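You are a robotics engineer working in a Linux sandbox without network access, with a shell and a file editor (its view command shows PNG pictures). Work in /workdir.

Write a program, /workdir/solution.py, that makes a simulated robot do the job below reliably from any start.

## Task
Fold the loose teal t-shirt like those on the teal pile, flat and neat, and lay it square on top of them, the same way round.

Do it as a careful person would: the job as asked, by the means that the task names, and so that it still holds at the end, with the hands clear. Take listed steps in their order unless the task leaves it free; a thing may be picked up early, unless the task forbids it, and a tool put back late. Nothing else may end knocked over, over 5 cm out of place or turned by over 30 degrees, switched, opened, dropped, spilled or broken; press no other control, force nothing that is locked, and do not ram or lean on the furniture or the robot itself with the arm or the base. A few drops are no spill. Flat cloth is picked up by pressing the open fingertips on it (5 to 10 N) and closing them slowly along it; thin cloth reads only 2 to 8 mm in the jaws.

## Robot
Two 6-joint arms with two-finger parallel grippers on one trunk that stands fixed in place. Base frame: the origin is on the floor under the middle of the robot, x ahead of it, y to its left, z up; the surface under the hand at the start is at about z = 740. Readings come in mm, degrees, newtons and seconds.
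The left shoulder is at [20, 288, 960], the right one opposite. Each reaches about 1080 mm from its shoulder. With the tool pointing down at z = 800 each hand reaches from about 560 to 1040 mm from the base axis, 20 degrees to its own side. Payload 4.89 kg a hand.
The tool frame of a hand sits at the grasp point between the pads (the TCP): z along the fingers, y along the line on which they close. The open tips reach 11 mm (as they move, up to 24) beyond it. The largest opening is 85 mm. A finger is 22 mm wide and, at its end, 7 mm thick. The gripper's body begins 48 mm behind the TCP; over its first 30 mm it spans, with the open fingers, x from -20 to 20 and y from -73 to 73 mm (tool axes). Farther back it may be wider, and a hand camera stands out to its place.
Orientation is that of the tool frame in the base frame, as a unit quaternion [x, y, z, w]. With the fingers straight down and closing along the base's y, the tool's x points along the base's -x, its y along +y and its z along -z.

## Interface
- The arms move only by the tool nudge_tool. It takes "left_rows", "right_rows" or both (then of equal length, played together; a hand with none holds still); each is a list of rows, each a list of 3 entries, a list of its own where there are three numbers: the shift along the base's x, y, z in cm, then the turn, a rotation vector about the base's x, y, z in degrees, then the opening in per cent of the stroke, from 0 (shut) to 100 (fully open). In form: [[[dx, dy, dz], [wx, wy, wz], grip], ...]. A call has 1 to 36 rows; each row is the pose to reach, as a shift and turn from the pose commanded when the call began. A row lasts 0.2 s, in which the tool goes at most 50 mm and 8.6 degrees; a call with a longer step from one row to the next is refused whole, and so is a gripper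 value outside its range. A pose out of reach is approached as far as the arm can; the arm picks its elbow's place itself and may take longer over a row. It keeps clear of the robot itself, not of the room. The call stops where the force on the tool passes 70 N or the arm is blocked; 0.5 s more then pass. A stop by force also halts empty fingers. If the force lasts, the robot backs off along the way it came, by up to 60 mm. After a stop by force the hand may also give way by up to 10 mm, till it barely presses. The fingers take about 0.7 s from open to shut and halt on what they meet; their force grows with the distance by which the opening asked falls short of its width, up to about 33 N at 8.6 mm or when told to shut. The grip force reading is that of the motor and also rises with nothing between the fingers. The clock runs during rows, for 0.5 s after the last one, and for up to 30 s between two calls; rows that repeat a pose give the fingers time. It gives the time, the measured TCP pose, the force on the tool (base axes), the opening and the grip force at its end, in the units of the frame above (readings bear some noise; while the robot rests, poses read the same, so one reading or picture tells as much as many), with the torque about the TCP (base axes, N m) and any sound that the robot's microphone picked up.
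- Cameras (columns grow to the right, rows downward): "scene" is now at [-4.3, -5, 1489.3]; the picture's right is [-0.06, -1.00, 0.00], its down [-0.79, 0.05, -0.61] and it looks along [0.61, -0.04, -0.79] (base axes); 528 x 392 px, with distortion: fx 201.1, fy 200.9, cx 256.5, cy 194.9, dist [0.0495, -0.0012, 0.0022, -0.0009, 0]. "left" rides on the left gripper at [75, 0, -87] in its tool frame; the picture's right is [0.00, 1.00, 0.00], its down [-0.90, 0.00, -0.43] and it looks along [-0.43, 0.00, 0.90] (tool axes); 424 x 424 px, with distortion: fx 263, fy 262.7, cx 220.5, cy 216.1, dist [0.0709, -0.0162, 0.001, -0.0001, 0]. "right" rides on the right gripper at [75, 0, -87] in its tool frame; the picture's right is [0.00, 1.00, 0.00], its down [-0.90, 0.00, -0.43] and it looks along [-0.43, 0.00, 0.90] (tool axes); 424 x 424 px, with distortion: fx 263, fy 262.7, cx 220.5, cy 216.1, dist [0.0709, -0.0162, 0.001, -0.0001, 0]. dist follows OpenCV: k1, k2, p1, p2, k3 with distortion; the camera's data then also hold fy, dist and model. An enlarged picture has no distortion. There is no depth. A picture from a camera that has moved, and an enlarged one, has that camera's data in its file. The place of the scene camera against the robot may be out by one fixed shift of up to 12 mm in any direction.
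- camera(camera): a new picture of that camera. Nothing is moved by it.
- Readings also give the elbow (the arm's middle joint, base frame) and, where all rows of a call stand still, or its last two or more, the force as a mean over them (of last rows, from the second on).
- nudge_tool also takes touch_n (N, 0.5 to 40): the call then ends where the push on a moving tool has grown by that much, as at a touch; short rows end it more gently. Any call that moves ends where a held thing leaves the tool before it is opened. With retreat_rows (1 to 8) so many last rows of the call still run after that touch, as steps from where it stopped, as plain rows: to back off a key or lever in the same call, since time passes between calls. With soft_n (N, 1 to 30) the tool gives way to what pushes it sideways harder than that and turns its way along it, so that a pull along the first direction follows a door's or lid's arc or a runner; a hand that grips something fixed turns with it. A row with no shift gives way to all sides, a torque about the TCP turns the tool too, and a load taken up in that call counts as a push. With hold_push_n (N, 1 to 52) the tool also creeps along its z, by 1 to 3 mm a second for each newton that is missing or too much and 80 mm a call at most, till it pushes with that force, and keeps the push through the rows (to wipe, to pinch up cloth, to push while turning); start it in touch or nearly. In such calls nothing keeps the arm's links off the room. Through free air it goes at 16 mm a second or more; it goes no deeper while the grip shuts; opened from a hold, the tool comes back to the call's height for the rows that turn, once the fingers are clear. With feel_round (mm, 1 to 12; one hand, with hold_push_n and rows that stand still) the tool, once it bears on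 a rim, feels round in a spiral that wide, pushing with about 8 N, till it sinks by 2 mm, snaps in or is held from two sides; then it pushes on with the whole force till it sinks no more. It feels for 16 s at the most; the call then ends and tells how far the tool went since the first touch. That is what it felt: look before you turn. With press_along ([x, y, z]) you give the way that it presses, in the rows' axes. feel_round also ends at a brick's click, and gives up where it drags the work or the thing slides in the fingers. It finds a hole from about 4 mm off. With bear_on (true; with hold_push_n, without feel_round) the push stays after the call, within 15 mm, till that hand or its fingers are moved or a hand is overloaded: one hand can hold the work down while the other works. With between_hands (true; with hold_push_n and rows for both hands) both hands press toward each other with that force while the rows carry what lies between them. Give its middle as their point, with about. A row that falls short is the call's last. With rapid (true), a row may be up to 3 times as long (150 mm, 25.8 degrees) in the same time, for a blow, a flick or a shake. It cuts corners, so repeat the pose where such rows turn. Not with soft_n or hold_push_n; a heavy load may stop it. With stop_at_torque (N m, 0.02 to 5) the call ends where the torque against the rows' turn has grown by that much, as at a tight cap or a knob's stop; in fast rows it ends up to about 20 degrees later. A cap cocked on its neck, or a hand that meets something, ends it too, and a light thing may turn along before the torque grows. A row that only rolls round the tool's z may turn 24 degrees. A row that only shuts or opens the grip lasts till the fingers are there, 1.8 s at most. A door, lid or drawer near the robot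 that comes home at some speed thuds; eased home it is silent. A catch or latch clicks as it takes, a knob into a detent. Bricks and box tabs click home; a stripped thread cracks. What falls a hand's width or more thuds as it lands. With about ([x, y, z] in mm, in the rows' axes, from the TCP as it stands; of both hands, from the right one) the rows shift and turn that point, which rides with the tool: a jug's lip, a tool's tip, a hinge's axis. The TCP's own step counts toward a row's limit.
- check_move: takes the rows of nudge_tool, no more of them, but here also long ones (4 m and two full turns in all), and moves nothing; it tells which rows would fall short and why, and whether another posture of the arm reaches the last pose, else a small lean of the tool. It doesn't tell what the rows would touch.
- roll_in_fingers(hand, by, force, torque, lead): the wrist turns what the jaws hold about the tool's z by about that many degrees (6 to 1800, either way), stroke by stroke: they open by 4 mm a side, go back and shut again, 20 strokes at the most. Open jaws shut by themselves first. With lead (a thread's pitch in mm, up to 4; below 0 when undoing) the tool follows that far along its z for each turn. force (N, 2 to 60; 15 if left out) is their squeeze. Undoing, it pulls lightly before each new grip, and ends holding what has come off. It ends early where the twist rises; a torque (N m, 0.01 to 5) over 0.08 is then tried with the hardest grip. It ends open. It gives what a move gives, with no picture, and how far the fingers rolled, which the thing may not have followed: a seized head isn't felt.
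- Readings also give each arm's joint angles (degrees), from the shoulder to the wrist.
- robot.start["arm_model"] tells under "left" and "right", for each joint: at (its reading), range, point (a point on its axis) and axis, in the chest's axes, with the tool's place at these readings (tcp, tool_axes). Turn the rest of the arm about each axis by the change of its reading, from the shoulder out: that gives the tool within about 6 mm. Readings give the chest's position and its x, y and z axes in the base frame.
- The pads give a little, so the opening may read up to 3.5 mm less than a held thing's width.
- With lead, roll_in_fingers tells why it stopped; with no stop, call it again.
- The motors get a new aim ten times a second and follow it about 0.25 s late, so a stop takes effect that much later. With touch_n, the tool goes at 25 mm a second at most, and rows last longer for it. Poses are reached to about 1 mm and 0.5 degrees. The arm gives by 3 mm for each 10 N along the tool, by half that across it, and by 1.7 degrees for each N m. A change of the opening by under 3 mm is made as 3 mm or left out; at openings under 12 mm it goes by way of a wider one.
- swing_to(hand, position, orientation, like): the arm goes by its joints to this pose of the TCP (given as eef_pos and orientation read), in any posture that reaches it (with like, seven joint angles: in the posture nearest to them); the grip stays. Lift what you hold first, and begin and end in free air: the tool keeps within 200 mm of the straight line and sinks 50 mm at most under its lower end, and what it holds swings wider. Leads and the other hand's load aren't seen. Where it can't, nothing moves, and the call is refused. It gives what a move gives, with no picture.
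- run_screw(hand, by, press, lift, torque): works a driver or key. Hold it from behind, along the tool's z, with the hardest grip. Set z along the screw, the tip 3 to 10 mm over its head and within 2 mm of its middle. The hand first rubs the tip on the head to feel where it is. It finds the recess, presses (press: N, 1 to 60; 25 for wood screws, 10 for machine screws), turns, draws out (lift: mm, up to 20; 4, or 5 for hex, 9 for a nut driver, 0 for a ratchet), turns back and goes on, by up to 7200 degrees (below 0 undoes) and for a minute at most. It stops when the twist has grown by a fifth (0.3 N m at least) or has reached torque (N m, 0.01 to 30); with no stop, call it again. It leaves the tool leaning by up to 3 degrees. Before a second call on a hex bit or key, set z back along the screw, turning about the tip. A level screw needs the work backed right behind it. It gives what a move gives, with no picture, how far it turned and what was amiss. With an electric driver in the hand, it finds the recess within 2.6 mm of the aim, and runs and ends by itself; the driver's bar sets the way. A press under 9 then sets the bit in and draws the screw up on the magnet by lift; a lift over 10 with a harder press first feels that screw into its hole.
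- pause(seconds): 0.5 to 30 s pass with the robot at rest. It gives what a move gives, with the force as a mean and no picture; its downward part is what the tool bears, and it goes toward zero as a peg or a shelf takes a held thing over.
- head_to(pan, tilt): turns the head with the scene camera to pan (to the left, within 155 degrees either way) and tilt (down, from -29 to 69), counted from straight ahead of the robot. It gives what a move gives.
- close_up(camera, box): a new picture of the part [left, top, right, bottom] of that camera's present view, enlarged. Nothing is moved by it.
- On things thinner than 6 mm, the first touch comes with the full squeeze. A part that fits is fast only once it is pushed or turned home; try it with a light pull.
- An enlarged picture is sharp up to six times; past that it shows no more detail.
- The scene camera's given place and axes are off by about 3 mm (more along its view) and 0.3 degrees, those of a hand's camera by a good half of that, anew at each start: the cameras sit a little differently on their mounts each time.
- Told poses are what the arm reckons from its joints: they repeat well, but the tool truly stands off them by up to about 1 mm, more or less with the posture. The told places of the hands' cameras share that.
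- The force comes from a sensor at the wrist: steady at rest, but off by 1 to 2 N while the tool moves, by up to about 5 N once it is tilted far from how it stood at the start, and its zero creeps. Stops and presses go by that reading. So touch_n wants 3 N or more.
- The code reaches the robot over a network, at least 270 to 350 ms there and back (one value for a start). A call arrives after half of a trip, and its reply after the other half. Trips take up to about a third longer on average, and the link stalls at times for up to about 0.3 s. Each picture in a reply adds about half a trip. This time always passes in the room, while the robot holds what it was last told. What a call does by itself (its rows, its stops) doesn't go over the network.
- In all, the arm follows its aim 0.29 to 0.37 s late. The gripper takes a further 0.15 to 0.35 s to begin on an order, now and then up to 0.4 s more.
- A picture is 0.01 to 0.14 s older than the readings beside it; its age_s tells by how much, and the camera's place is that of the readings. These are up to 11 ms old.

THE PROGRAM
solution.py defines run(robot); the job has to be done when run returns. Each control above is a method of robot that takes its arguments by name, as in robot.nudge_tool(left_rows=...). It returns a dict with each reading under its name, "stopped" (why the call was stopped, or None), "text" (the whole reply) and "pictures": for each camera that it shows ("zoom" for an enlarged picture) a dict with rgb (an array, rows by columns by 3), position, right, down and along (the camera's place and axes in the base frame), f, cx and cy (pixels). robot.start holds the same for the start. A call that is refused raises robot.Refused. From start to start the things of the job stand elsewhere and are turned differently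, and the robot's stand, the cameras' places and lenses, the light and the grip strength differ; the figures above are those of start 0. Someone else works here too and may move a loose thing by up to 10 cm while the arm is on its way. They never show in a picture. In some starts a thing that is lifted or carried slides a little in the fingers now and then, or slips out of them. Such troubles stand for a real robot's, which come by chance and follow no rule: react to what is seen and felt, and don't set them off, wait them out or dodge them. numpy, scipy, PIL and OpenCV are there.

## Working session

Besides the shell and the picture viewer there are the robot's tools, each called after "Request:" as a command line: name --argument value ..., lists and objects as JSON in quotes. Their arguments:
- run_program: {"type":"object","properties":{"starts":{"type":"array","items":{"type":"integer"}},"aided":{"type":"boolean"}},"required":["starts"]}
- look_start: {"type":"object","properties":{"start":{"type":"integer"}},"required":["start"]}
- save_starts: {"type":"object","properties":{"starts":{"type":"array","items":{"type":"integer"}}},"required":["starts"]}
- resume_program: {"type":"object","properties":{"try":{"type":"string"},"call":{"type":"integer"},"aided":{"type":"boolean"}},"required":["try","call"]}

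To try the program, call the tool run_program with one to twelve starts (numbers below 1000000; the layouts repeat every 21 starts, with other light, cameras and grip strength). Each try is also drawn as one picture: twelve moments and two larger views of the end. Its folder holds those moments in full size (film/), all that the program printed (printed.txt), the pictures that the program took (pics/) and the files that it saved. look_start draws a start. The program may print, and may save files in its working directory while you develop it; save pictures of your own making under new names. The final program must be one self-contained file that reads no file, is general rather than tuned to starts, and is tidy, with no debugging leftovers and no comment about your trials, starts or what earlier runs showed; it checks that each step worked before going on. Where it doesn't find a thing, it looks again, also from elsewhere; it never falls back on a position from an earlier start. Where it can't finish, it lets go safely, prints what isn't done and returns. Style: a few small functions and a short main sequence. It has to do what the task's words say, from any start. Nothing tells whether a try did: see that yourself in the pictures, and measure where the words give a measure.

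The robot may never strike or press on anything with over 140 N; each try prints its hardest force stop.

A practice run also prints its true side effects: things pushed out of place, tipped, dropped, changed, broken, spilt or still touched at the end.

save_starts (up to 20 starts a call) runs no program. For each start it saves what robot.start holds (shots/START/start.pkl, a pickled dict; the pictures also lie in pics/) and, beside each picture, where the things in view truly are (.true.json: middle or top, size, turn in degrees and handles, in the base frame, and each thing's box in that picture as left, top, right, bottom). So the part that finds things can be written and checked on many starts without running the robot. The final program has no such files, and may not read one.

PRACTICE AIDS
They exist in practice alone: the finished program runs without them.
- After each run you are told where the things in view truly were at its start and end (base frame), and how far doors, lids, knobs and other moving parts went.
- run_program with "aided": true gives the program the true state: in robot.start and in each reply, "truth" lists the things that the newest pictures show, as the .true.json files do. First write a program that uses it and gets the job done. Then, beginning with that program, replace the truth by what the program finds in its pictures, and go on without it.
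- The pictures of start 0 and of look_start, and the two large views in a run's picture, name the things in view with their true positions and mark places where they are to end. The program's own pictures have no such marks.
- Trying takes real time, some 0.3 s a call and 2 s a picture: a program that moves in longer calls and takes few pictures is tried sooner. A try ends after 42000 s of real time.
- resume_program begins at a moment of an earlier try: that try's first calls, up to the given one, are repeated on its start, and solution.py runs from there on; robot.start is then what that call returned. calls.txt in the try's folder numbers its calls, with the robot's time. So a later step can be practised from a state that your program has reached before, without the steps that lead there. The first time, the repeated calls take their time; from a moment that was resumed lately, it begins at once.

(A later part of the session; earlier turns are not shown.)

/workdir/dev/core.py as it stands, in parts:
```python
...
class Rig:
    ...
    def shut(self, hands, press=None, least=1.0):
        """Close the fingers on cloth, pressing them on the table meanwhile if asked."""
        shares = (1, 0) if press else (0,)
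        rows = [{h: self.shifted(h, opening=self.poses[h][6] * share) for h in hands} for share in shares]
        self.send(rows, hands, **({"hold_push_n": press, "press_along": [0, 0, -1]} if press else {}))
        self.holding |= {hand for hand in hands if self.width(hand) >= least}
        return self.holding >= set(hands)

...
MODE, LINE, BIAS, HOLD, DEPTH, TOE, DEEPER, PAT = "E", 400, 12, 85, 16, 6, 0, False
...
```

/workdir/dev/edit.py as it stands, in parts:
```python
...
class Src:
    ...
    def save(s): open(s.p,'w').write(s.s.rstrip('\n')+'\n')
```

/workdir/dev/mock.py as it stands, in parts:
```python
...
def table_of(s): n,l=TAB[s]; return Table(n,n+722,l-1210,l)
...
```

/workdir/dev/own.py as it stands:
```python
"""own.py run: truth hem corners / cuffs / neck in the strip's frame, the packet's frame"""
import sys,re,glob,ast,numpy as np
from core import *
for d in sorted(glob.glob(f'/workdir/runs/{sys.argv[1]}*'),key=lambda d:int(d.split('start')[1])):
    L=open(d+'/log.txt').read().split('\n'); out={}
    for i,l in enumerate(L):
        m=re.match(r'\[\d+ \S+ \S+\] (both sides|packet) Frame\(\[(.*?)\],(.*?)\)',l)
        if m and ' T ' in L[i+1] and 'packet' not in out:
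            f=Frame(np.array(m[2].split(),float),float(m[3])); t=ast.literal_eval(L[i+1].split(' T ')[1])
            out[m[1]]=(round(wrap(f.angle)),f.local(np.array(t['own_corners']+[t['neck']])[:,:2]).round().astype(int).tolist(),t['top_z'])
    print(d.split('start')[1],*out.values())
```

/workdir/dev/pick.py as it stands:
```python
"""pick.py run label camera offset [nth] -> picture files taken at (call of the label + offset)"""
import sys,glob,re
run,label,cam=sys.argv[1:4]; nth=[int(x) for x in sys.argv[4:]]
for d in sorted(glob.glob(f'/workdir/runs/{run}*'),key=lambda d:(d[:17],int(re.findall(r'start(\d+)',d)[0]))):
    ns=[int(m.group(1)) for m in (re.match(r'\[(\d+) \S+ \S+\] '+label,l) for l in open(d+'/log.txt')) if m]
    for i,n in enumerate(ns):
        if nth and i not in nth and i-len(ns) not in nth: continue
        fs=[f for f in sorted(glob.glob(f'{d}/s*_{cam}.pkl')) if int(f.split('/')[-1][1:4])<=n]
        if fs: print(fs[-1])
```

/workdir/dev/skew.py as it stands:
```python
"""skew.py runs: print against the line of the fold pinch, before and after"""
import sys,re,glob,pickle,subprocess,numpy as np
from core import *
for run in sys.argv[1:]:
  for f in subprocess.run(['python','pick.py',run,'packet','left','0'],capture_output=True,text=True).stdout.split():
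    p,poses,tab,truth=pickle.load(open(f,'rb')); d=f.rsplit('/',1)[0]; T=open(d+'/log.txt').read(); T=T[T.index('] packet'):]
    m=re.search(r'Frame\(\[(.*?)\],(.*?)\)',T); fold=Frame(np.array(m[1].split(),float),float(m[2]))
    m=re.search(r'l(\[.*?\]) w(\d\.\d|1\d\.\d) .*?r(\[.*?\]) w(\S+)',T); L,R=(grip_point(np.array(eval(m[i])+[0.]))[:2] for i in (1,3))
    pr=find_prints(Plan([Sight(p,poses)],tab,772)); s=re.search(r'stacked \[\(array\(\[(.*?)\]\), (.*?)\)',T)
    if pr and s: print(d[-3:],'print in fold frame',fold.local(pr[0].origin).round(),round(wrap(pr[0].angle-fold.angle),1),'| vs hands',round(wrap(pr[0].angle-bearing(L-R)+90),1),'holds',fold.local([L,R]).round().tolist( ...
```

Request:
run_program --starts '[189,191,192,193,194,196,198,200,201,202,204,208]' --aided true

```text
start 189: the program ran to its end; ended at 185 s after 67 calls; force stops 0; side effects: none; picture: runs/010_start189/film.png
truly, at the start (base frame, mm): loose teal t-shirt middle [519.0, -47.0, 781.0], its own corners (two of the hem, then the upper outer ends) [[406.0, 40.0, 742.0], [526.0, -30.0, 741.0], [412.0, -90.0, 743.0], [481.0, 50.0, 741.0]], the middle of its top edge [648.0, -103.0, 749.0], 13% lying open; folded teal t-shirt middle [542.0, -496.0, 769.0], turned -72.0 degrees; folded teal t-shirt middle [553.0, -489.0, 749.0], turned -75.0 degrees
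truly, at the end (base frame, mm): loose teal t-shirt middle [515.0, -512.0, 790.0], its own corners (two of the hem, then the upper outer ends) [[681.0, -431.0, 784.0], [678.0, -536.0, 790.0], [588.0, -508.0, 792.0], [564.0, -508.0, 801.0]], the middle of its top edge [668.0, -445.0, 798.0], 29% lying open; folded teal t-shirt middle [542.0, -496.0, 769.0], turned -72.0 degrees; grey key cover middle [465.0, 600.0, 747.0], turned 0.0 degrees

start 191: the program ran to its end; ended at 171 s after 60 calls; force stops 0; side effects: none; picture: runs/010_start191/film.png
truly, at the start (base frame, mm): loose teal t-shirt middle [586.0, 104.0, 781.0], its own corners (two of the hem, then the upper outer ends) [[445.0, 125.0, 742.0], [583.0, 122.0, 741.0], [514.0, 14.0, 743.0], [505.0, 171.0, 741.0]], the middle of its top edge [726.0, 118.0, 749.0], 13% lying open; folded teal t-shirt middle [541.0, -251.0, 769.0], turned -94.0 degrees; folded teal t-shirt middle [558.0, -254.0, 749.0], turned -97.0 degrees
truly, at the end (base frame, mm): loose teal t-shirt middle [517.0, -253.0, 790.0], its own corners (two of the hem, then the upper outer ends) [[709.0, -199.0, 786.0], [683.0, -341.0, 789.0], [576.0, -277.0, 784.0], [567.0, -276.0, 799.0]], the middle of its top edge [672.0, -271.0, 786.0], 28% lying open; folded teal t-shirt middle [541.0, -251.0, 769.0], turned -94.0 degrees

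start 192: the program ran to its end; ended at 164 s after 60 calls; force stops 0; side effects: none; picture: runs/010_start192/film.png
truly, at the start (base frame, mm): loose teal t-shirt middle [594.0, -64.0, 781.0], its own corners (two of the hem, then the upper outer ends) [[469.0, 5.0, 742.0], [598.0, -46.0, 741.0], [495.0, -123.0, 743.0], [541.0, 26.0, 741.0]], the middle of its top edge [730.0, -100.0, 749.0], 13% lying open; folded teal t-shirt middle [610.0, -361.0, 769.0], turned -71.0 degrees; folded teal t-shirt middle [620.0, -354.0, 749.0], turned -74.0 degrees
truly, at the end (base frame, mm): loose teal t-shirt middle [581.0, -376.0, 790.0], its own corners (two of the hem, then the upper outer ends) [[729.0, -240.0, 781.0], [737.0, -423.0, 786.0], [651.0, -410.0, 784.0], [644.0, -328.0, 795.0]], the middle of its top edge [748.0, -334.0, 781.0], 30% lying open; folded teal t-shirt middle [610.0, -361.0, 769.0], turned -71.0 degrees

start 193: the program ran to its end; ended at 172 s after 61 calls; force stops 0; side effects: none; picture: runs/010_start193/film.png
truly, at the start (base frame, mm): loose teal t-shirt middle [583.0, -109.0, 781.0], its own corners (two of the hem, then the upper outer ends) [[452.0, -52.0, 742.0], [585.0, -91.0, 741.0], [490.0, -177.0, 743.0], [522.0, -24.0, 741.0]], the middle of its top edge [722.0, -131.0, 749.0], 13% lying open; folded teal t-shirt middle [515.0, -434.0, 769.0], turned -68.0 degrees; folded teal t-shirt middle [525.0, -431.0, 749.0], turned -70.0 degrees
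truly, at the end (base frame, mm): loose teal t-shirt middle [461.0, -372.0, 784.0], its own corners (two of the hem, then the upper outer ends) [[406.0, -129.0, 755.0], [504.0, -161.0, 756.0], [514.0, -544.0, 780.0], [378.0, -421.0, 784.0]], the middle of its top edge [656.0, -370.0, 781.0], 35% lying open; folded teal t-shirt middle [515.0, -434.0, 769.0], turned -68.0 degrees

start 194: the program ran to its end; ended at 216 s after 81 calls; force stops 0; side effects: none; picture: runs/010_start194/film.png
truly, at the start (base frame, mm): loose teal t-shirt middle [550.0, -35.0, 781.0], its own corners (two of the hem, then the upper outer ends) [[412.0, 3.0, 742.0], [549.0, -16.0, 741.0], [467.0, -115.0, 743.0], [477.0, 41.0, 741.0]], the middle of its top edge [690.0, -37.0, 749.0], 13% lying open; folded teal t-shirt middle [581.0, -515.0, 769.0], turned -95.0 degrees; folded teal t-shirt middle [597.0, -519.0, 749.0], turned -97.0 degrees
truly, at the end (base frame, mm): loose teal t-shirt middle [582.0, -516.0, 795.0], its own corners (two of the hem, then the upper outer ends) [[752.0, -495.0, 786.0], [732.0, -563.0, 803.0], [578.0, -492.0, 784.0], [557.0, -572.0, 810.0]], the middle of its top edge [729.0, -534.0, 802.0], 24% lying open; folded teal t-shirt middle [574.0, -510.0, 769.0], turned -96.0 degrees

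start 196: the program ran to its end; ended at 166 s after 62 calls; force stops 0; side effects: none; picture: runs/010_start196/film.png
truly, at the start (base frame, mm): loose teal t-shirt middle [477.0, -75.0, 781.0], its own corners (two of the hem, then the upper outer ends) [[343.0, -26.0, 742.0], [478.0, -56.0, 741.0], [389.0, -149.0, 743.0], [411.0, 7.0, 741.0]], the middle of its top edge [617.0, -88.0, 749.0], 13% lying open; folded teal t-shirt middle [520.0, -423.0, 769.0], turned -100.0 degrees; folded teal t-shirt middle [535.0, -421.0, 749.0], turned -103.0 degrees
truly, at the end (base frame, mm): loose teal t-shirt middle [514.0, -419.0, 796.0], its own corners (two of the hem, then the upper outer ends) [[735.0, -393.0, 799.0], [638.0, -482.0, 798.0], [562.0, -360.0, 790.0], [462.0, -462.0, 807.0]], the middle of its top edge [661.0, -438.0, 820.0], 24% lying open; grey key cover middle [515.0, 550.0, 747.0], turned 0.0 degrees; folded teal t-shirt middle [520.0, -423.0, 769.0], turned -100.0 degrees

start 198: the program ran to its end; ended at 217 s after 78 calls; force stops 0; side effects: gig pile was pushed out of place; picture: runs/010_start198/film.png
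truly, at the start (base frame, mm): loose teal t-shirt middle [703.0, -138.0, 781.0], its own corners (two of the hem, then the upper outer ends) [[596.0, -43.0, 742.0], [711.0, -121.0, 741.0], [593.0, -174.0, 743.0], [671.0, -38.0, 741.0]], the middle of its top edge [828.0, -203.0, 749.0], 13% lying open; folded teal t-shirt middle [811.0, -472.0, 769.0], turned -95.0 degrees
truly, at the end (base frame, mm): loose teal t-shirt middle [781.0, -302.0, 791.0], its own corners (two of the hem, then the upper outer ends) [[950.0, -289.0, 784.0], [923.0, -341.0, 789.0], [846.0, -352.0, 789.0], [809.0, -346.0, 798.0]], the middle of its top edge [946.0, -313.0, 788.0], 26% lying open; folded teal t-shirt middle [821.0, -302.0, 769.0], turned -95.0 degrees; folded teal t-shirt middle [832.0, -311.0, 749.0], turned -96.0 degrees
FAILED SystemError('time cap')

start 200: the program ran to its end; ended at 210 s after 79 calls; force stops 0; side effects: none; picture: runs/010_start200/film.png
truly, at the start (base frame, mm): loose teal t-shirt middle [490.0, -112.0, 781.0], its own corners (two of the hem, then the upper outer ends) [[364.0, -45.0, 742.0], [494.0, -94.0, 741.0], [391.0, -172.0, 743.0], [436.0, -22.0, 741.0]], the middle of its top edge [626.0, -147.0, 749.0], 13% lying open; folded teal t-shirt middle [561.0, -574.0, 769.0], turned -79.0 degrees; folded teal t-shirt middle [574.0, -560.0, 749.0], turned -82.0 degrees
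truly, at the end (base frame, mm): loose teal t-shirt middle [574.0, -573.0, 793.0], its own corners (two of the hem, then the upper outer ends) [[709.0, -482.0, 781.0], [713.0, -559.0, 787.0], [566.0, -606.0, 786.0], [566.0, -637.0, 793.0]], the middle of its top edge [739.0, -540.0, 780.0], 25% lying open; grey key cover middle [465.0, 500.0, 747.0], turned 0.0 degrees; folded teal t-shirt middle [555.0, -570.0, 769.0], turned -77.0 degrees
FAILED Trouble('the pile could not be slid into place')

start 201: the program ran to its end; ended at 165 s after 60 calls; force stops 0; side effects: none; picture: runs/010_start201/film.png
truly, at the start (base frame, mm): loose teal t-shirt middle [567.0, -162.0, 781.0], its own corners (two of the hem, then the upper outer ends) [[446.0, -86.0, 742.0], [571.0, -145.0, 741.0], [464.0, -216.0, 743.0], [519.0, -69.0, 741.0]], the middle of its top edge [700.0, -206.0, 749.0], 13% lying open; folded teal t-shirt middle [535.0, -456.0, 769.0], turned -88.0 degrees; folded teal t-shirt middle [552.0, -450.0, 749.0], turned -91.0 degrees
truly, at the end (base frame, mm): loose teal t-shirt middle [495.0, -460.0, 792.0], its own corners (two of the hem, then the upper outer ends) [[683.0, -319.0, 799.0], [656.0, -521.0, 785.0], [606.0, -444.0, 792.0], [533.0, -475.0, 804.0]], the middle of its top edge [663.0, -445.0, 785.0], 28% lying open; grey key cover middle [515.0, 550.0, 747.0], turned 0.0 degrees; folded teal t-shirt middle [535.0, -456.0, 769.0], turned -88.0 degrees

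start 202: the program ran to its end; ended at 218 s after 83 calls; force stops 0; side effects: none; picture: runs/010_start202/film.png
truly, at the start (base frame, mm): loose teal t-shirt middle [747.0, -39.0, 781.0], its own corners (two of the hem, then the upper outer ends) [[607.0, -9.0, 742.0], [745.0, -20.0, 741.0], [669.0, -124.0, 743.0], [670.0, 33.0, 741.0]], the middle of its top edge [887.0, -33.0, 749.0], 13% lying open; folded teal t-shirt middle [706.0, -382.0, 769.0], turned -80.0 degrees; folded teal t-shirt middle [720.0, -366.0, 749.0], turned -83.0 degrees
truly, at the end (base frame, mm): loose teal t-shirt middle [668.0, -396.0, 790.0], its own corners (two of the hem, then the upper outer ends) [[837.0, -300.0, 787.0], [837.0, -436.0, 788.0], [682.0, -427.0, 794.0], [704.0, -428.0, 803.0]], the middle of its top edge [824.0, -378.0, 786.0], 28% lying open; folded teal t-shirt middle [705.0, -377.0, 769.0], turned -80.0 degrees
FAILED SystemError('time cap')

start 204: the program ran to its end; ended at 170 s after 61 calls; force stops 0; side effects: none; picture: runs/010_start204/film.png
truly, at the start (base frame, mm): loose teal t-shirt middle [583.0, -49.0, 781.0], its own corners (two of the hem, then the upper outer ends) [[443.0, -19.0, 742.0], [581.0, -30.0, 741.0], [505.0, -134.0, 743.0], [506.0, 23.0, 741.0]], the middle of its top edge [723.0, -43.0, 749.0], 13% lying open; folded teal t-shirt middle [601.0, -364.0, 769.0], turned -102.0 degrees; folded teal t-shirt middle [616.0, -360.0, 749.0], turned -105.0 degrees
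truly, at the end (base frame, mm): loose teal t-shirt middle [573.0, -364.0, 791.0], its own corners (two of the hem, then the upper outer ends) [[761.0, -325.0, 786.0], [715.0, -480.0, 789.0], [658.0, -371.0, 787.0], [627.0, -369.0, 798.0]], the middle of its top edge [725.0, -383.0, 789.0], 29% lying open; folded teal t-shirt middle [601.0, -364.0, 769.0], turned -102.0 degrees

start 208: the program ran to its end; ended at 165 s after 60 calls; force stops 0; side effects: none; picture: runs/010_start208/film.png
truly, at the start (base frame, mm): loose teal t-shirt middle [574.0, -6.0, 781.0], its own corners (two of the hem, then the upper outer ends) [[450.0, 66.0, 742.0], [578.0, 12.0, 741.0], [473.0, -62.0, 743.0], [523.0, 86.0, 741.0]], the middle of its top edge [709.0, -44.0, 749.0], 13% lying open; folded teal t-shirt middle [545.0, -379.0, 769.0], turned -93.0 degrees; folded teal t-shirt middle [562.0, -380.0, 749.0], turned -96.0 degrees
truly, at the end (base frame, mm): loose teal t-shirt middle [506.0, -378.0, 792.0], its own corners (two of the hem, then the upper outer ends) [[696.0, -295.0, 785.0], [655.0, -475.0, 784.0], [585.0, -328.0, 800.0], [522.0, -413.0, 798.0]], the middle of its top edge [686.0, -363.0, 781.0], 28% lying open; folded teal t-shirt middle [545.0, -379.0, 769.0], turned -93.0 degrees
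```

```bash
cd /workdir/dev; python meas.py 010 | cut -c1-230; python skew.py 010
```

```text
start189 along -187.0 163.0 across -159.0 154.0 size [349. 314.] [(-153, 136), (-157, 147), (-159, 153), (-157, 138)] [([-23.0, -1.0], 5.9)]
    corners [[-172, 130, 798], [-182, -137, 793], [128, -147, 795], [114, 137, 785]] own [[152, 19, 784], [117, -80, 790], [40, -26, 792], [17, -18, 801], [136, 10, 798]] top 822.0
start191 along -186.0 169.0 across -173.0 152.0 size [355. 324.] [(-142, 136), (-153, 143), (-169, 150), (-172, 146)] [([-30.0, -9.0], 1.9)]
    corners [[-169, -134, 790], [138, -158, 785], [159, 132, 795], [-168, 137, 806]] own [[164, 64, 786], [148, -80, 789], [37, -23, 784], [28, -23, 799], [132, -11, 786]] top 819.0
start192 along -206.0 163.0 across -173.0 156.0 size [369. 329.] [(-136, 152), (-154, 149), (-168, 151), (-173, 147)] [([-22.0, -13.0], -2.1)]
    corners [[-168, 153, 801], [-202, -126, 797], [119, -170, 787], [150, 129, 784]] own [[152, 76, 781], [100, -100, 786], [23, -60, 784], [43, 20, 795], [139, -19, 781]] top 820.0
start193 along -196.0 174.0 across -140.0 259.0 size [371. 399.] [(-137, 217), (-136, 259), (-138, 253), (-138, 221)] [([2.0, -9.0], 8.9)]
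    corners [[-96, 299, 750], [-65, -114, 795], [154, -108, 793], [149, 221, 750]] own [[13, 324, 755], [92, 257, 756], [-42, -102, 780], [-122, 63, 784], [155, 7, 781]] top 825.0
start194 along -182.0 195.0 across -146.0 142.0 size [377. 289.] [(-135, 129), (-143, 131), (-146, 133), (-144, 135)] [([25.0, -24.0], 5.4)]
    corners [[-133, -127, 806], [168, -122, 788], [174, 120, 790], [-119, 134, 815]] own [[175, 33, 786], [163, -36, 802], [3, 19, 784], [-10, -64, 810], [157, -8, 801]] top 835.0
start196 along -183.0 211.0 across -137.0 139.0 size [393. 275.] [(-134, 137), (-133, 134), (-136, 135), (-137, 136)] [([-1.0, -0.0], 10.7)]
    corners [[-129, -128, 792], [152, -116, 787], [182, 125, 780], [-148, 126, 798]] own [[207, 67, 799], [126, -38, 798], [30, 69, 790], [-50, -48, 807], [141, 10, 820]] top 836.0
start198 along -198.0 162.0 across -143.0 141.0 size [360. 285.] [(-136, 135), (-135, 139), (-138, 140), (-143, 138)] [([-31.0, -9.0], 3.9)]
    corners [[-194, -126, 802], [123, -141, 801], [132, 121, 789], [-184, 125, 796]] own [[127, 24, 784], [105, -30, 789], [28, -47, 789], [-9, -45, 798], [125, 0, 788]] top 824.0
start200 along -182.0 199.0 across -158.0 138.0 size [381. 296.] [(-130, 135), (-151, 131), (-139, 137), (-136, 138)] [([51.0, -5.0], 9.7)]
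    corners [[-129, 128, 813], [-116, -150, 801], [172, -123, 780], [156, 127, 786]] own [[170, 53, 781], [156, -24, 787], [3, -38, 786], [-4, -68, 793], [186, -13, 780]] top 827.0
start201 along -202.0 160.0 across -159.0 143.0 size [363. 302.] [(-134, 136), (-152, 140), (-156, 142), (-138, 140)] [([-24.0, -11.0], 5.1)]
    corners [[-187, 128, 808], [-195, -126, 792], [128, -117, 798], [147, 142, 794]] own [[153, 132, 799], [119, -69, 785], [71, 10, 792], [-3, -19, 804], [128, 7, 785]] top 822.0
start202 along -203.0 163.0 across -162.0 141.0 size [366. 303.] [(-142, 140), (-152, 131), (-157, 134), (-161, 133)] [([-41.0, -21.0], 1.5)]
    corners [[-179, 134, 794], [-195, -130, 800], [124, -157, 772], [157, 115, 780]] own [[145, 53, 787], [120, -81, 788], [-31, -45, 794], [-10, -51, 803], [117, -23, 786]] top 818.0
start204 along -185.0 167.0 across -164.0 153.0 size [351. 317.] [(-140, 146), (-153, 148), (-156, 151), (-164, 137)] [([-20.0, -9.0], 6.4)]
    corners [[-185, -134, 800], [127, -168, 778], [154, 124, 785], [-176, 141, 810]] own [[148, 71, 786], [136, -90, 789], [57, 5, 787], [26, 1, 798], [125, 7, 789]] top 816.0
start208 along -199.0 163.0 across -163.0 141.0 size [362. 304.] [(-141, 136), (-152, 132), (-161, 134), (-148, 132)] [([-11.0, 1.0], 7.5)]
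    corners [[-189, -130, 804], [149, -113, 791], [140, 125, 789], [-183, 131, 819]] own [[146, 92, 785], [115, -90, 784], [37, 53, 800], [-21, -35, 798], [140, 23, 781]] top 824.0
189 print in fold frame [167.  19.] 4.1 | vs hands 4.1 holds [[16.0, 86.0], [16.0, -85.0]] 8.1 8.1 | after -21.8,   1.  6.06
191 print in fold frame [166.  -2.] -3.9 | vs hands 0.3 holds [[26.0, 84.0], [14.0, -86.0]] 5.9 8.1 | after -27. ,  -7.2 2.27
192 print in fold frame [180.  -2.] 5.6 | vs hands 1.6 holds [[18.0, 92.0], [31.0, -98.0]] 8.1 8.1 | after -19.7, -15.1 -1.1
194 print in fold frame [157.  -6.] 3.0 | vs hands 5.2 holds [[291.0, 88.0], [284.0, -95.0]] 11.3 8.9 | after  27.7, -23.2 5.61
198 print in fold frame [168.  -2.] 1.2 | vs hands 1.4 holds [[21.0, 78.0], [21.0, -78.0]] 10.8 9.2 | after -29.6, -10.3 4.19
200 print in fold frame [179.   0.] 0.2 | vs hands 2.7 holds [[278.0, 94.0], [270.0, -89.0]] 9.5 15.2 | after 55.7, -8.4 9.55
202 print in fold frame [163.  -8.] 0.7 | vs hands 0.3 holds [[20.0, 85.0], [21.0, -85.0]] 8.4 9.5 | after -38.8, -22.1 2.70
204 print in fold frame [163.  -3.] 5.5 | vs hands 4.8 holds [[16.0, 93.0], [18.0, -96.0]] 8.8 9.2 | after -21.9, -11.  6.80
```

View /tmp/a.png

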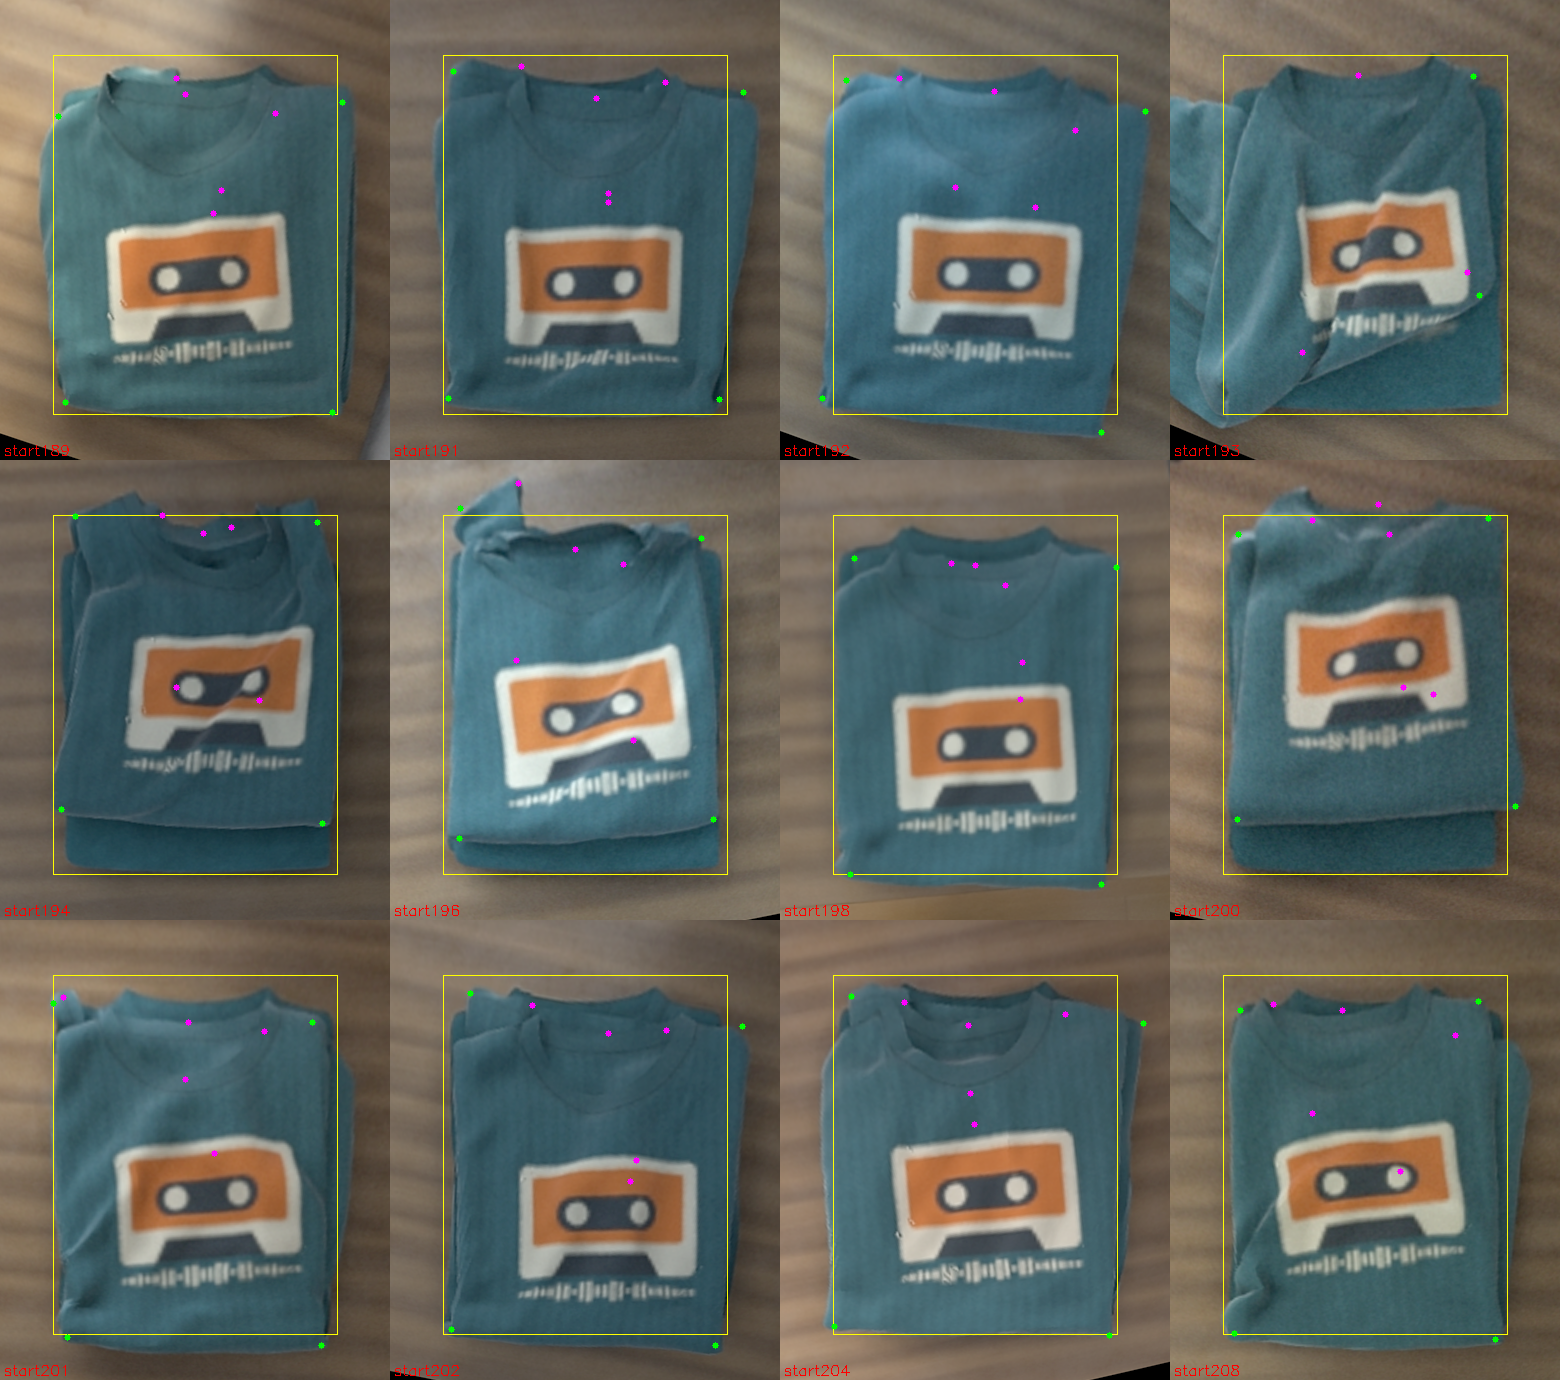

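```bash
cd /workdir/dev
for s in 189 191 192 198 202 204; do d=../runs/010_start$s; echo == $s; grep -h -E "\] (near edge|strip|half)" $d/log.txt | cut -c1-170; awk '/\] strip/{f=1} f&&/  \. /{print} /\] flap/&&f{exit}' $d/log.txt | sed -e 's/F\[[^]]*\]//g' | tail -2; grep -h "\] packet" $d/log.txt | cut -c1-200; done; python own.py 010 | grep -E "^(189|191|192|198|202|204)"; awk '/\] stacked/{f=1} f' ../runs/010_start200/log.txt | grep -E "push|pile" | cut -c1-120
```

```text
== 189
[32 76s 3451] near edge -112.77 0.28
[40 99s 4548] strip [[-126.0, -129.0, -129.0, -124.0, -127.0, -130.0, -123.0], [127.0, 127.0, 126.0, 129.0, 128.0, 128.0, 123.0]]
[42 109s 4837] half Frame([476.  71.],268.7) 341.39 0
[42 109s 4837]   . l[565, -274, 768, 0, 6, -1] w5.1  r[373, -270, 768, 1, 7, -1] w4.1 
[43 115s 5257]   . l[583, 370, 782, -18, -36, -1] w4.3  r[392, 374, 788, -19, 1, -1] w4.1 
[50 128s 5525] packet Frame([447.  84.],440.3) [0. 0.] [[2.0, -5.0, 2.0], [320.0, 294.0, 304.0]] [[-139.0, -139.0, -130.0], [137.0, 142.0, 146.0]]
== 191
[32 82s 4076] near edge -122.68 -0.51
[40 106s 5080] strip [[-128.0, -128.0, -126.0, -127.0, -130.0, -130.0, -131.0], [118.0, 125.0, 129.0, 134.0, 133.0, 130.0, 125.0]]
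[42 117s 5422] half Frame([475. 300.],267.4) 347.27 97.40
[42 117s 5422]   . l[561, -53, 767, -5, 6, -3] w5.9  r[372, -44, 768, 1, 6, -3] w4.1 
[43 124s 5851]   . l[583, 503, 785, -2, -30, -3] w5.2  r[400, 504, 786, -12, 29, -2] w4.1 
[50 136s 6087] packet Frame([448. 227.],441.9) [0. 0.] [[-1.0, -4.0, 10.0], [311.0, 300.0, 323.0]] [[-140.0, -135.0, -133.0], [134.0, 140.0, 135.0]]
== 192
[32 76s 3553] near edge -128.76 -1.71
[40 99s 4597] strip [[-127.0, -127.0, -129.0, -129.0, -131.0, -130.0, -127.0], [124.0, 129.0, 132.0, 137.0, 138.0, 136.0, 123.0]]
[42 109s 4869] half Frame([481. 210.],266.9) 343.28 2.98
[42 109s 4869]   . l[560, -141, 767, 0, 6, -3] w5.2  r[367, -129, 768, 6, 6, -3] w3.2 
[43 116s 5274]   . l[595, 509, 784, -2, -30, -3] w4.8  r[407, 499, 786, -12, 29, -3] w3.2 
[50 128s 5577] packet Frame([468. 214.],443.7) [0. 0.] [[-0.0, -2.0, 2.0], [349.0, 336.0, 322.0]] [[-146.0, -141.0, -131.0], [135.0, 140.0, 137.0]]
== 198
[32 76s 3736] near edge -123.29 -0.38
[40 99s 4822] strip [[-126.0, -129.0, -127.0, -120.0, -126.0, -128.0, -127.0], [117.0, 124.0, 129.0, 128.0, 127.0, 127.0, 119.0]]
[42 111s 5229] half Frame([639.  71.],267.4) 334.56 0
[42 111s 5229]   . l[713, -269, 769, 25, 5, -3] w4.3  r[524, -260, 768, 36, 4, -3] w6.5 
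[43 117s 5605]   . l[748, 359, 784, -2, -30, -3] w3.2  r[558, 370, 788, 17, 1, -2] w3.6 
[62 164s 5952] packet Frame([615.  78.],442.2) [0. 0.] [[0.0, -3.0, 4.0], [335.0, 298.0, 309.0]] [[-132.0, -126.0, -125.0], [129.0, 130.0, 128.0]]
== 202
[32 79s 3934] near edge -129.29 -1.19
[40 98s 4718] strip [[-125.0, -128.0, -128.0, -125.0, -128.0, -130.0, -125.0], [117.0, 125.0, 130.0, 132.0, 130.0, 122.0, 107.0]]
[42 108s 4971] half Frame([580. 168.],268.6) 334.03 0
[42 108s 4971]   . l[668, -170, 768, 0, 6, -1] w4.9  r[480, -164, 768, 6, 6, -1] w3.0 
[43 114s 5407]   . l[683, 458, 784, -1, -30, -1] w3.4  r[496, 458, 787, 7, 17, -1] w3.0 
[57 141s 5772] packet Frame([559. 179.],442.0) [0. 0.] [[-1.0, -2.0, 2.0], [324.0, 315.0, 321.0]] [[-141.0, -137.0, -126.0], [138.0, 135.0, 131.0]]
== 204
[32 79s 3396] near edge -128.70 -0.05
[40 99s 4247] strip [[-126.0, -128.0, -129.0, -124.0, -128.0, -133.0, -124.0], [124.0, 125.0, 128.0, 136.0, 134.0, 125.0, 108.0]]
[42 112s 4818] half Frame([479. 202.],269.6) 331.37 0
[42 112s 4818]   . l[573, -132, 768, 0, 6, 0] w6.5  r[381, -130, 768, 6, 6, 0] w4.4 
[43 118s 5259]   . l[577, 487, 785, 0, -30, -1] w4.8  r[390, 486, 784, -13, 40, 0] w4.1 
[50 130s 5592] packet Frame([432. 230.],437.1) [0. 0.] [[1.0, -4.0, 1.0], [319.0, 292.0, 304.0]] [[-146.0, -143.0, -129.0], [142.0, 138.0, 142.0]]
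189 (89, [[717, 51], [686, -46], [161, 67], [231, -39], [40, 13]], 773.0) (80, [[325, 47], [294, -44], [143, -53], [147, -34], [277, 22]], 798.0)
191 (87, [[707, 46], [680, -47], [172, 67], [232, -43], [37, -6]], 774.0) (82, [[316, 38], [296, -50], [128, -34], [144, -41], [275, -3]], 798.0)
192 (87, [[709, 61], [674, -33], [160, 74], [230, -45], [36, 0]], 774.0) (84, [[310, 55], [283, -28], [141, -50], [160, -48], [340, 4]], 780.0)
198 (87, [[707, 39], [695, -41], [171, 66], [239, -56], [41, -6]], 772.0) (82, [[304, 43], [296, -33], [139, -57], [142, -55], [272, 0]], 800.0)
202 (89, [[705, 30], [685, -30], [167, 75], [226, -37], [40, -10]], 775.0) (82, [[309, 40], [295, -21], [130, -17], [144, -34], [313, 0]], 784.0)
204 (90, [[712, 44], [688, -58], [168, 95], [231, -50], [44, -2]], 776.0) (77, [[314, 58], [296, -26], [101, -36], [159, -45], [256, 8]], 806.0)
[69 183s 7715] push 1 -31.79
[74 196s 7756] pile Frame([ 613. -562.],22.7) Frame([ 573. -570.],16.2) 0.80
[74 196s 7756] push 0 -55.32
[79 210s 7841] pile Frame([ 609. -563.],22.6) Frame([ 571. -570.],15.9) 0.76
    slide_pile(rig, pile, home, (0, 1), PILE_Z + 12)
  File "/workdir/dev/core.py", line 957, in slide_pile
    raise Trouble("the pile could not be slid into place")
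core.Trouble: the pile could not be slid into place
```

```bash
cd /workdir/dev; python topv.py /tmp/a.png 755 0 0 190 230 1.1 3 $(python pick.py 010 packet left | grep -E "start(189|191|192|198|202|204)")
```

```text
(no output)
```

View /tmp/a.png

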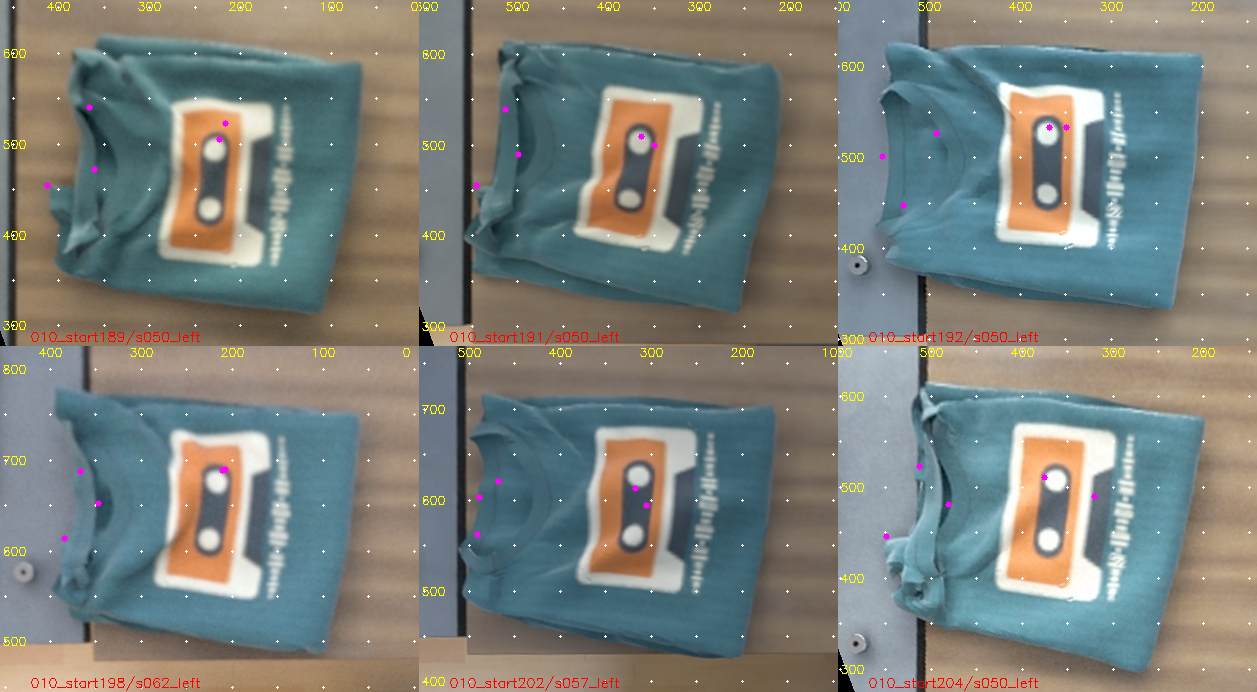

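```bash
cd /workdir/dev
python meas.py 010 1 | grep -A1 -E "start(189|202)" | cut -c1-230; grep -h "\] over" ../runs/010_*/log.txt | cut -c1-100; python meas.py 009 -1 | grep -A1 -E "start(177|178|182|185)" | cut -c1-230; ls ../runs/010_start189/film; python - <<'EOF'
from PIL import Image
ims=[Image.open(f'/workdir/runs/010_start{s}/film.png') for s in (189,198)]
print(ims[0].size); w,h=ims[0].size
o=Image.new('RGB',(w,2*int(h*.4)))
for i,im in enumerate(ims): o.paste(im.crop((0,int(h*.6),w,h)),(0,i*int(h*.4)))
o.save('/tmp/b.png')
EOF
```

```text
start189 along -190.0 163.0 across -159.0 154.0 size [354. 313.] [(-154, 136), (-157, 146), (-159, 154), (-157, 138)] [([-23.0, -0.0], 6.2)]
    corners [[-176, 126, 802], [-182, -140, 791], [128, -147, 795], [114, 137, 785]] own [[152, 19, 784], [117, -80, 790], [40, -26, 792], [17, -18, 801], [136, 10, 798]] top 818.0
--
start202 along -205.0 162.0 across -162.0 141.0 size [367. 303.] [(-142, 138), (-152, 131), (-157, 134), (-162, 135)] [([-41.0, -21.0], 1.9)]
    corners [[-180, 134, 791], [-198, -129, 805], [124, -156, 772], [157, 115, 780]] own [[145, 53, 787], [120, -81, 788], [-31, -45, 794], [-10, -51, 803], [117, -23, 786]] top 815.0
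[55 149s 6565] over [(array([4. , 1.2]), 0.4864870175155147)]
[55 155s 7155] over [(array([ 5. , -0.6]), 0.2069491494029876)]
[55 147s 6472] over [(array([ 4.1, -2.4]), -0.08673135032358914)]
[55 153s 6601] over []
[63 170s 7693] over [(array([ 0.6, -2.2]), 0.3478452001093899)]
[55 146s 6623] over [(array([ 1.7, -0.1]), -0.4417394543321791)]
[67 185s 7275] over [(array([ 4.4, -2.4]), 0.08295142108912046)]
[63 166s 7143] over [(array([-0.5, -6.4]), -0.19359387806932205)]
[55 148s 6422] over []
[63 161s 6825] over []
[56 153s 6787] over [(array([-0.8,  2. ]), 0.3687566933413109)]
[55 147s 6377] over []
start177 along -179.0 185.0 across -142.0 154.0 size [365. 296.] [(-133, 149), (-140, 152), (-142, 152), (-134, 150)] [([13.0, 8.0], 7.3)]
    corners [[-169, -127, 807], [166, -127, 797], [143, 141, 778], [-163, 148, 797]] own [[131, 49, 786], [87, -37, 794], [55, -89, 791], [77, 20, 791], [172, 0, 781]] top 821.0
start178 along -182.0 167.0 across -152.0 137.0 size [348. 289.] [(-137, 136), (-146, 126), (-151, 132), (-148, 132)] [([-10.0, -21.0], 18.7)]
    corners [[-157, 137, 799], [-172, -125, 793], [141, -131, 803], [158, 121, 795]] own [[165, 72, 787], [109, -40, 799], [7, -20, 790], [30, 64, 793], [147, -7, 790]] top 824.0
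--
start182 along -179.0 201.0 across -143.0 177.0 size [380. 320.] [(-136, 156), (-137, 160), (-139, 159), (-135, 169)] [([20.0, 12.0], 11.6)]
    corners [[-163, -134, 797], [174, -145, 782], [143, 161, 767], [-167, 146, 799]] own [[126, 29, 787], [107, -44, 788], [126, -3, 780], [102, 71, 790], [190, 27, 776]] top 816.0
start185 along -185.0 174.0 across -136.0 145.0 size [359. 281.] [(-131, 134), (-131, 139), (-136, 143), (-134, 143)] [([-0.0, -7.0], 5.4)]
    corners [[-171, 136, 800], [-171, -121, 792], [159, -128, 800], [127, 145, 779]] own [[136, 58, 782], [113, -23, 789], [76, -39, 789], [64, -6, 806], [162, 7, 785]] top 824.0
00_0s.png
01_20s.png
02_25s.png
03_44s.png
04_64s.png
05_76s.png
06_88s.png
07_105s.png
08_124s.png
09_150s.png
10_168s.png
11_185s.png
(1280, 1000)
```

View /tmp/b.png

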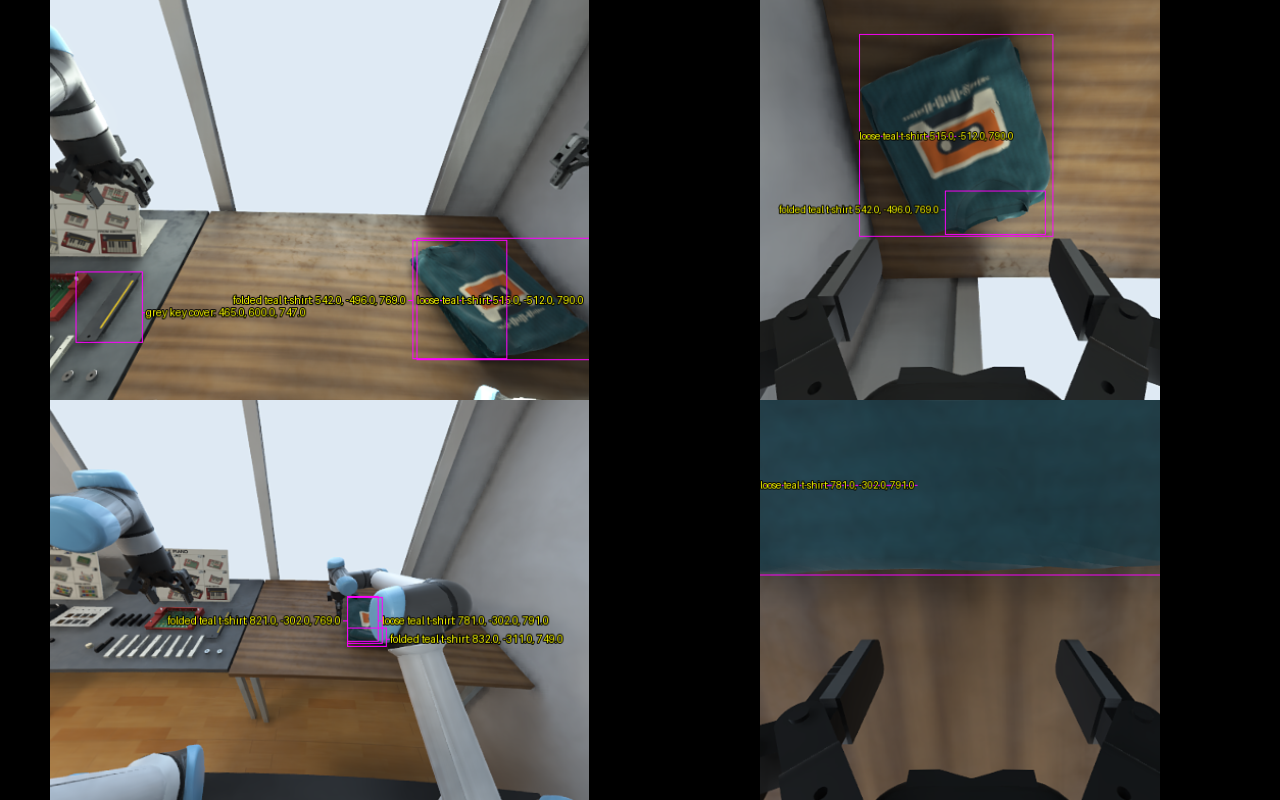

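```bash
cd /workdir/dev; python - <<'EOF'
import glob,re,numpy as np,mock
np.set_printoptions(precision=1,suppress=True,linewidth=200)
E=[]
for d in sorted(glob.glob('../runs/0[01][7890]_start*')):
    try: T=open(d+'/log.txt').read()
    except: continue
    n=int(d.split('start')[1]); m=re.search(r'table \((.*?), Table\(near=(.*?), far=(.*?), right=(.*?), left=(.*?)\)',T)
    if m and n%21<20: E.append([float(m[1]),*(np.array(m.groups()[1:],float)-mock.table_of(n%21))])
    L=T.split('\n'); out=[]
    for i,l in enumerate(L):
        if '] span' in l: sp=l.split()[-1]
        if '] diagonal' in l:
            p=[x for x in L[:i] if '  . l' in x][-1]; a,b=(np.array(eval(v))[:3] for v in re.findall(r' [lr](\[.*?\])',p)); out.append((round(float(sp)),round(np.linalg.norm(a-b)),*[round(float(v)) for v in l.split()[-3:]]))
    if d[8:11] in('008','009','010'): print(n,out,[re.findall(r'\[[^\[]*\]$',l)[0] for l in L if '] one side' in l],end=' | ' if len(out)==1 else '\n')
E=np.array(E); print('\n',len(E),E.min(0),E.max(0),E.std(0))
EOF
```

```text
147 [(682, 781, 1840, 83, 179)] ['[1. 0.]'] | 148 [(680, 777, 1790, 76, 228)] ['[0.2 0. ]'] | 149 [(673, 766, 1657, 47, 229)] ['[0. 0.]'] | 150 [(689, 789, 1872, 72, 219), (687, 774, 1584, 122, 257), (649, 731, 1555, 177, 255)] ['[0. 0.]']
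153 [(672, 771, 1730, 73, 211)] ['[0. 0.]'] | 154 [(662, 762, 1751, 77, 225)] ['[0. 0.]'] | 155 [(676, 775, 1830, 65, 221)] ['[0. 0.]'] | 156 [(659, 757, 1489, 54, 181), (653, 742, 1526, 67, 184), (670, 763, 1662, 80, 181)] ['[ 2.5 31.4]']
159 [(678, 777, 1892, 60, 246)] ['[0. 0.]'] | 161 [(684, 765, 1532, 43, 200), (654, 730, 1457, 54, 184), (650, 748, 1678, 69, 196), (664, 762, 1642, 64, 181), (665, 745, 1576, 61, 183), (690, 761, 1528, 44, 172)] []
165 [(670, 770, 1774, 62, 230)] ['[0.6 0. ]'] | 167 [(670, 769, 1924, 83, 242)] ['[0. 0.]'] | 168 [(673, 773, 1977, 80, 248)] ['[0.  0.5]'] | 170 [(661, 760, 1663, 66, 213)] ['[0.6 1.1]'] | 171 [(680, 779, 2027, 109, 216)] ['[0.8 0. ]'] | 172 [(677, 776, 1774, 64, 229)] ['[0. 0.]'] | 174 [(668, 766, 1924, 78, 242)] ['[0. 0.]'] | 177 [(680, 778, 1546, 44, 189)] ['[0.  3.2]'] | 178 [(680, 781, 1906, 73, 231)] ['[0. 0.]'] | 180 [(670, 760, 1473, 48, 207)] ['[1.7 0.2]'] | 182 [(688, 787, 1824, 73, 186)] ['[2.6 0. ]'] | 185 [(665, 764, 2024, 104, 240)] ['[0.2 0.2]'] | 187 [(668, 767, 1751, 67, 235)] ['[0. 0.]'] | 188 [(688, 787, 1880, 75, 226)] ['[0. 0.]'] | 189 [(690, 789, 1921, 79, 223)] ['[2.1 2.8]'] | 191 [(675, 774, 1686, 64, 214)] ['[0. 0.]'] | 192 [(686, 786, 1890, 86, 214)] ['[0.4 0. ]'] | 193 [(681, 780, 1880, 65, 245)] ['[1.9 0.1]'] | 194 [(679, 758, 1828, 79, 247)] ['[0.1 0. ]'] | 196 [(669, 768, 1717, 72, 212)] ['[0.2 0. ]'] | 198 [(675, 758, 1651, 62, 212)] ['[0. 0.]'] | 200 [(685, 784, 1972, 82, 235)] ['[0.1 0. ]'] | 201 [(669, 768, 1850, 86, 244)] ['[0. 0.]'] | 202 [(681, 771, 1863, 72, 228)] ['[0. 0.]'] | 204 [(678, 778, 1918, 77, 233)] ['[0.8 0.1]'] | 208 [(689, 788, 1956, 77, 242)] ['[0. 0.]'] | 
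 43 [-30. -20. -27. -17. -17.] [118.5  20.   11.   30.   20. ] [41.8  8.5  9.7 10.9  9.4]
```

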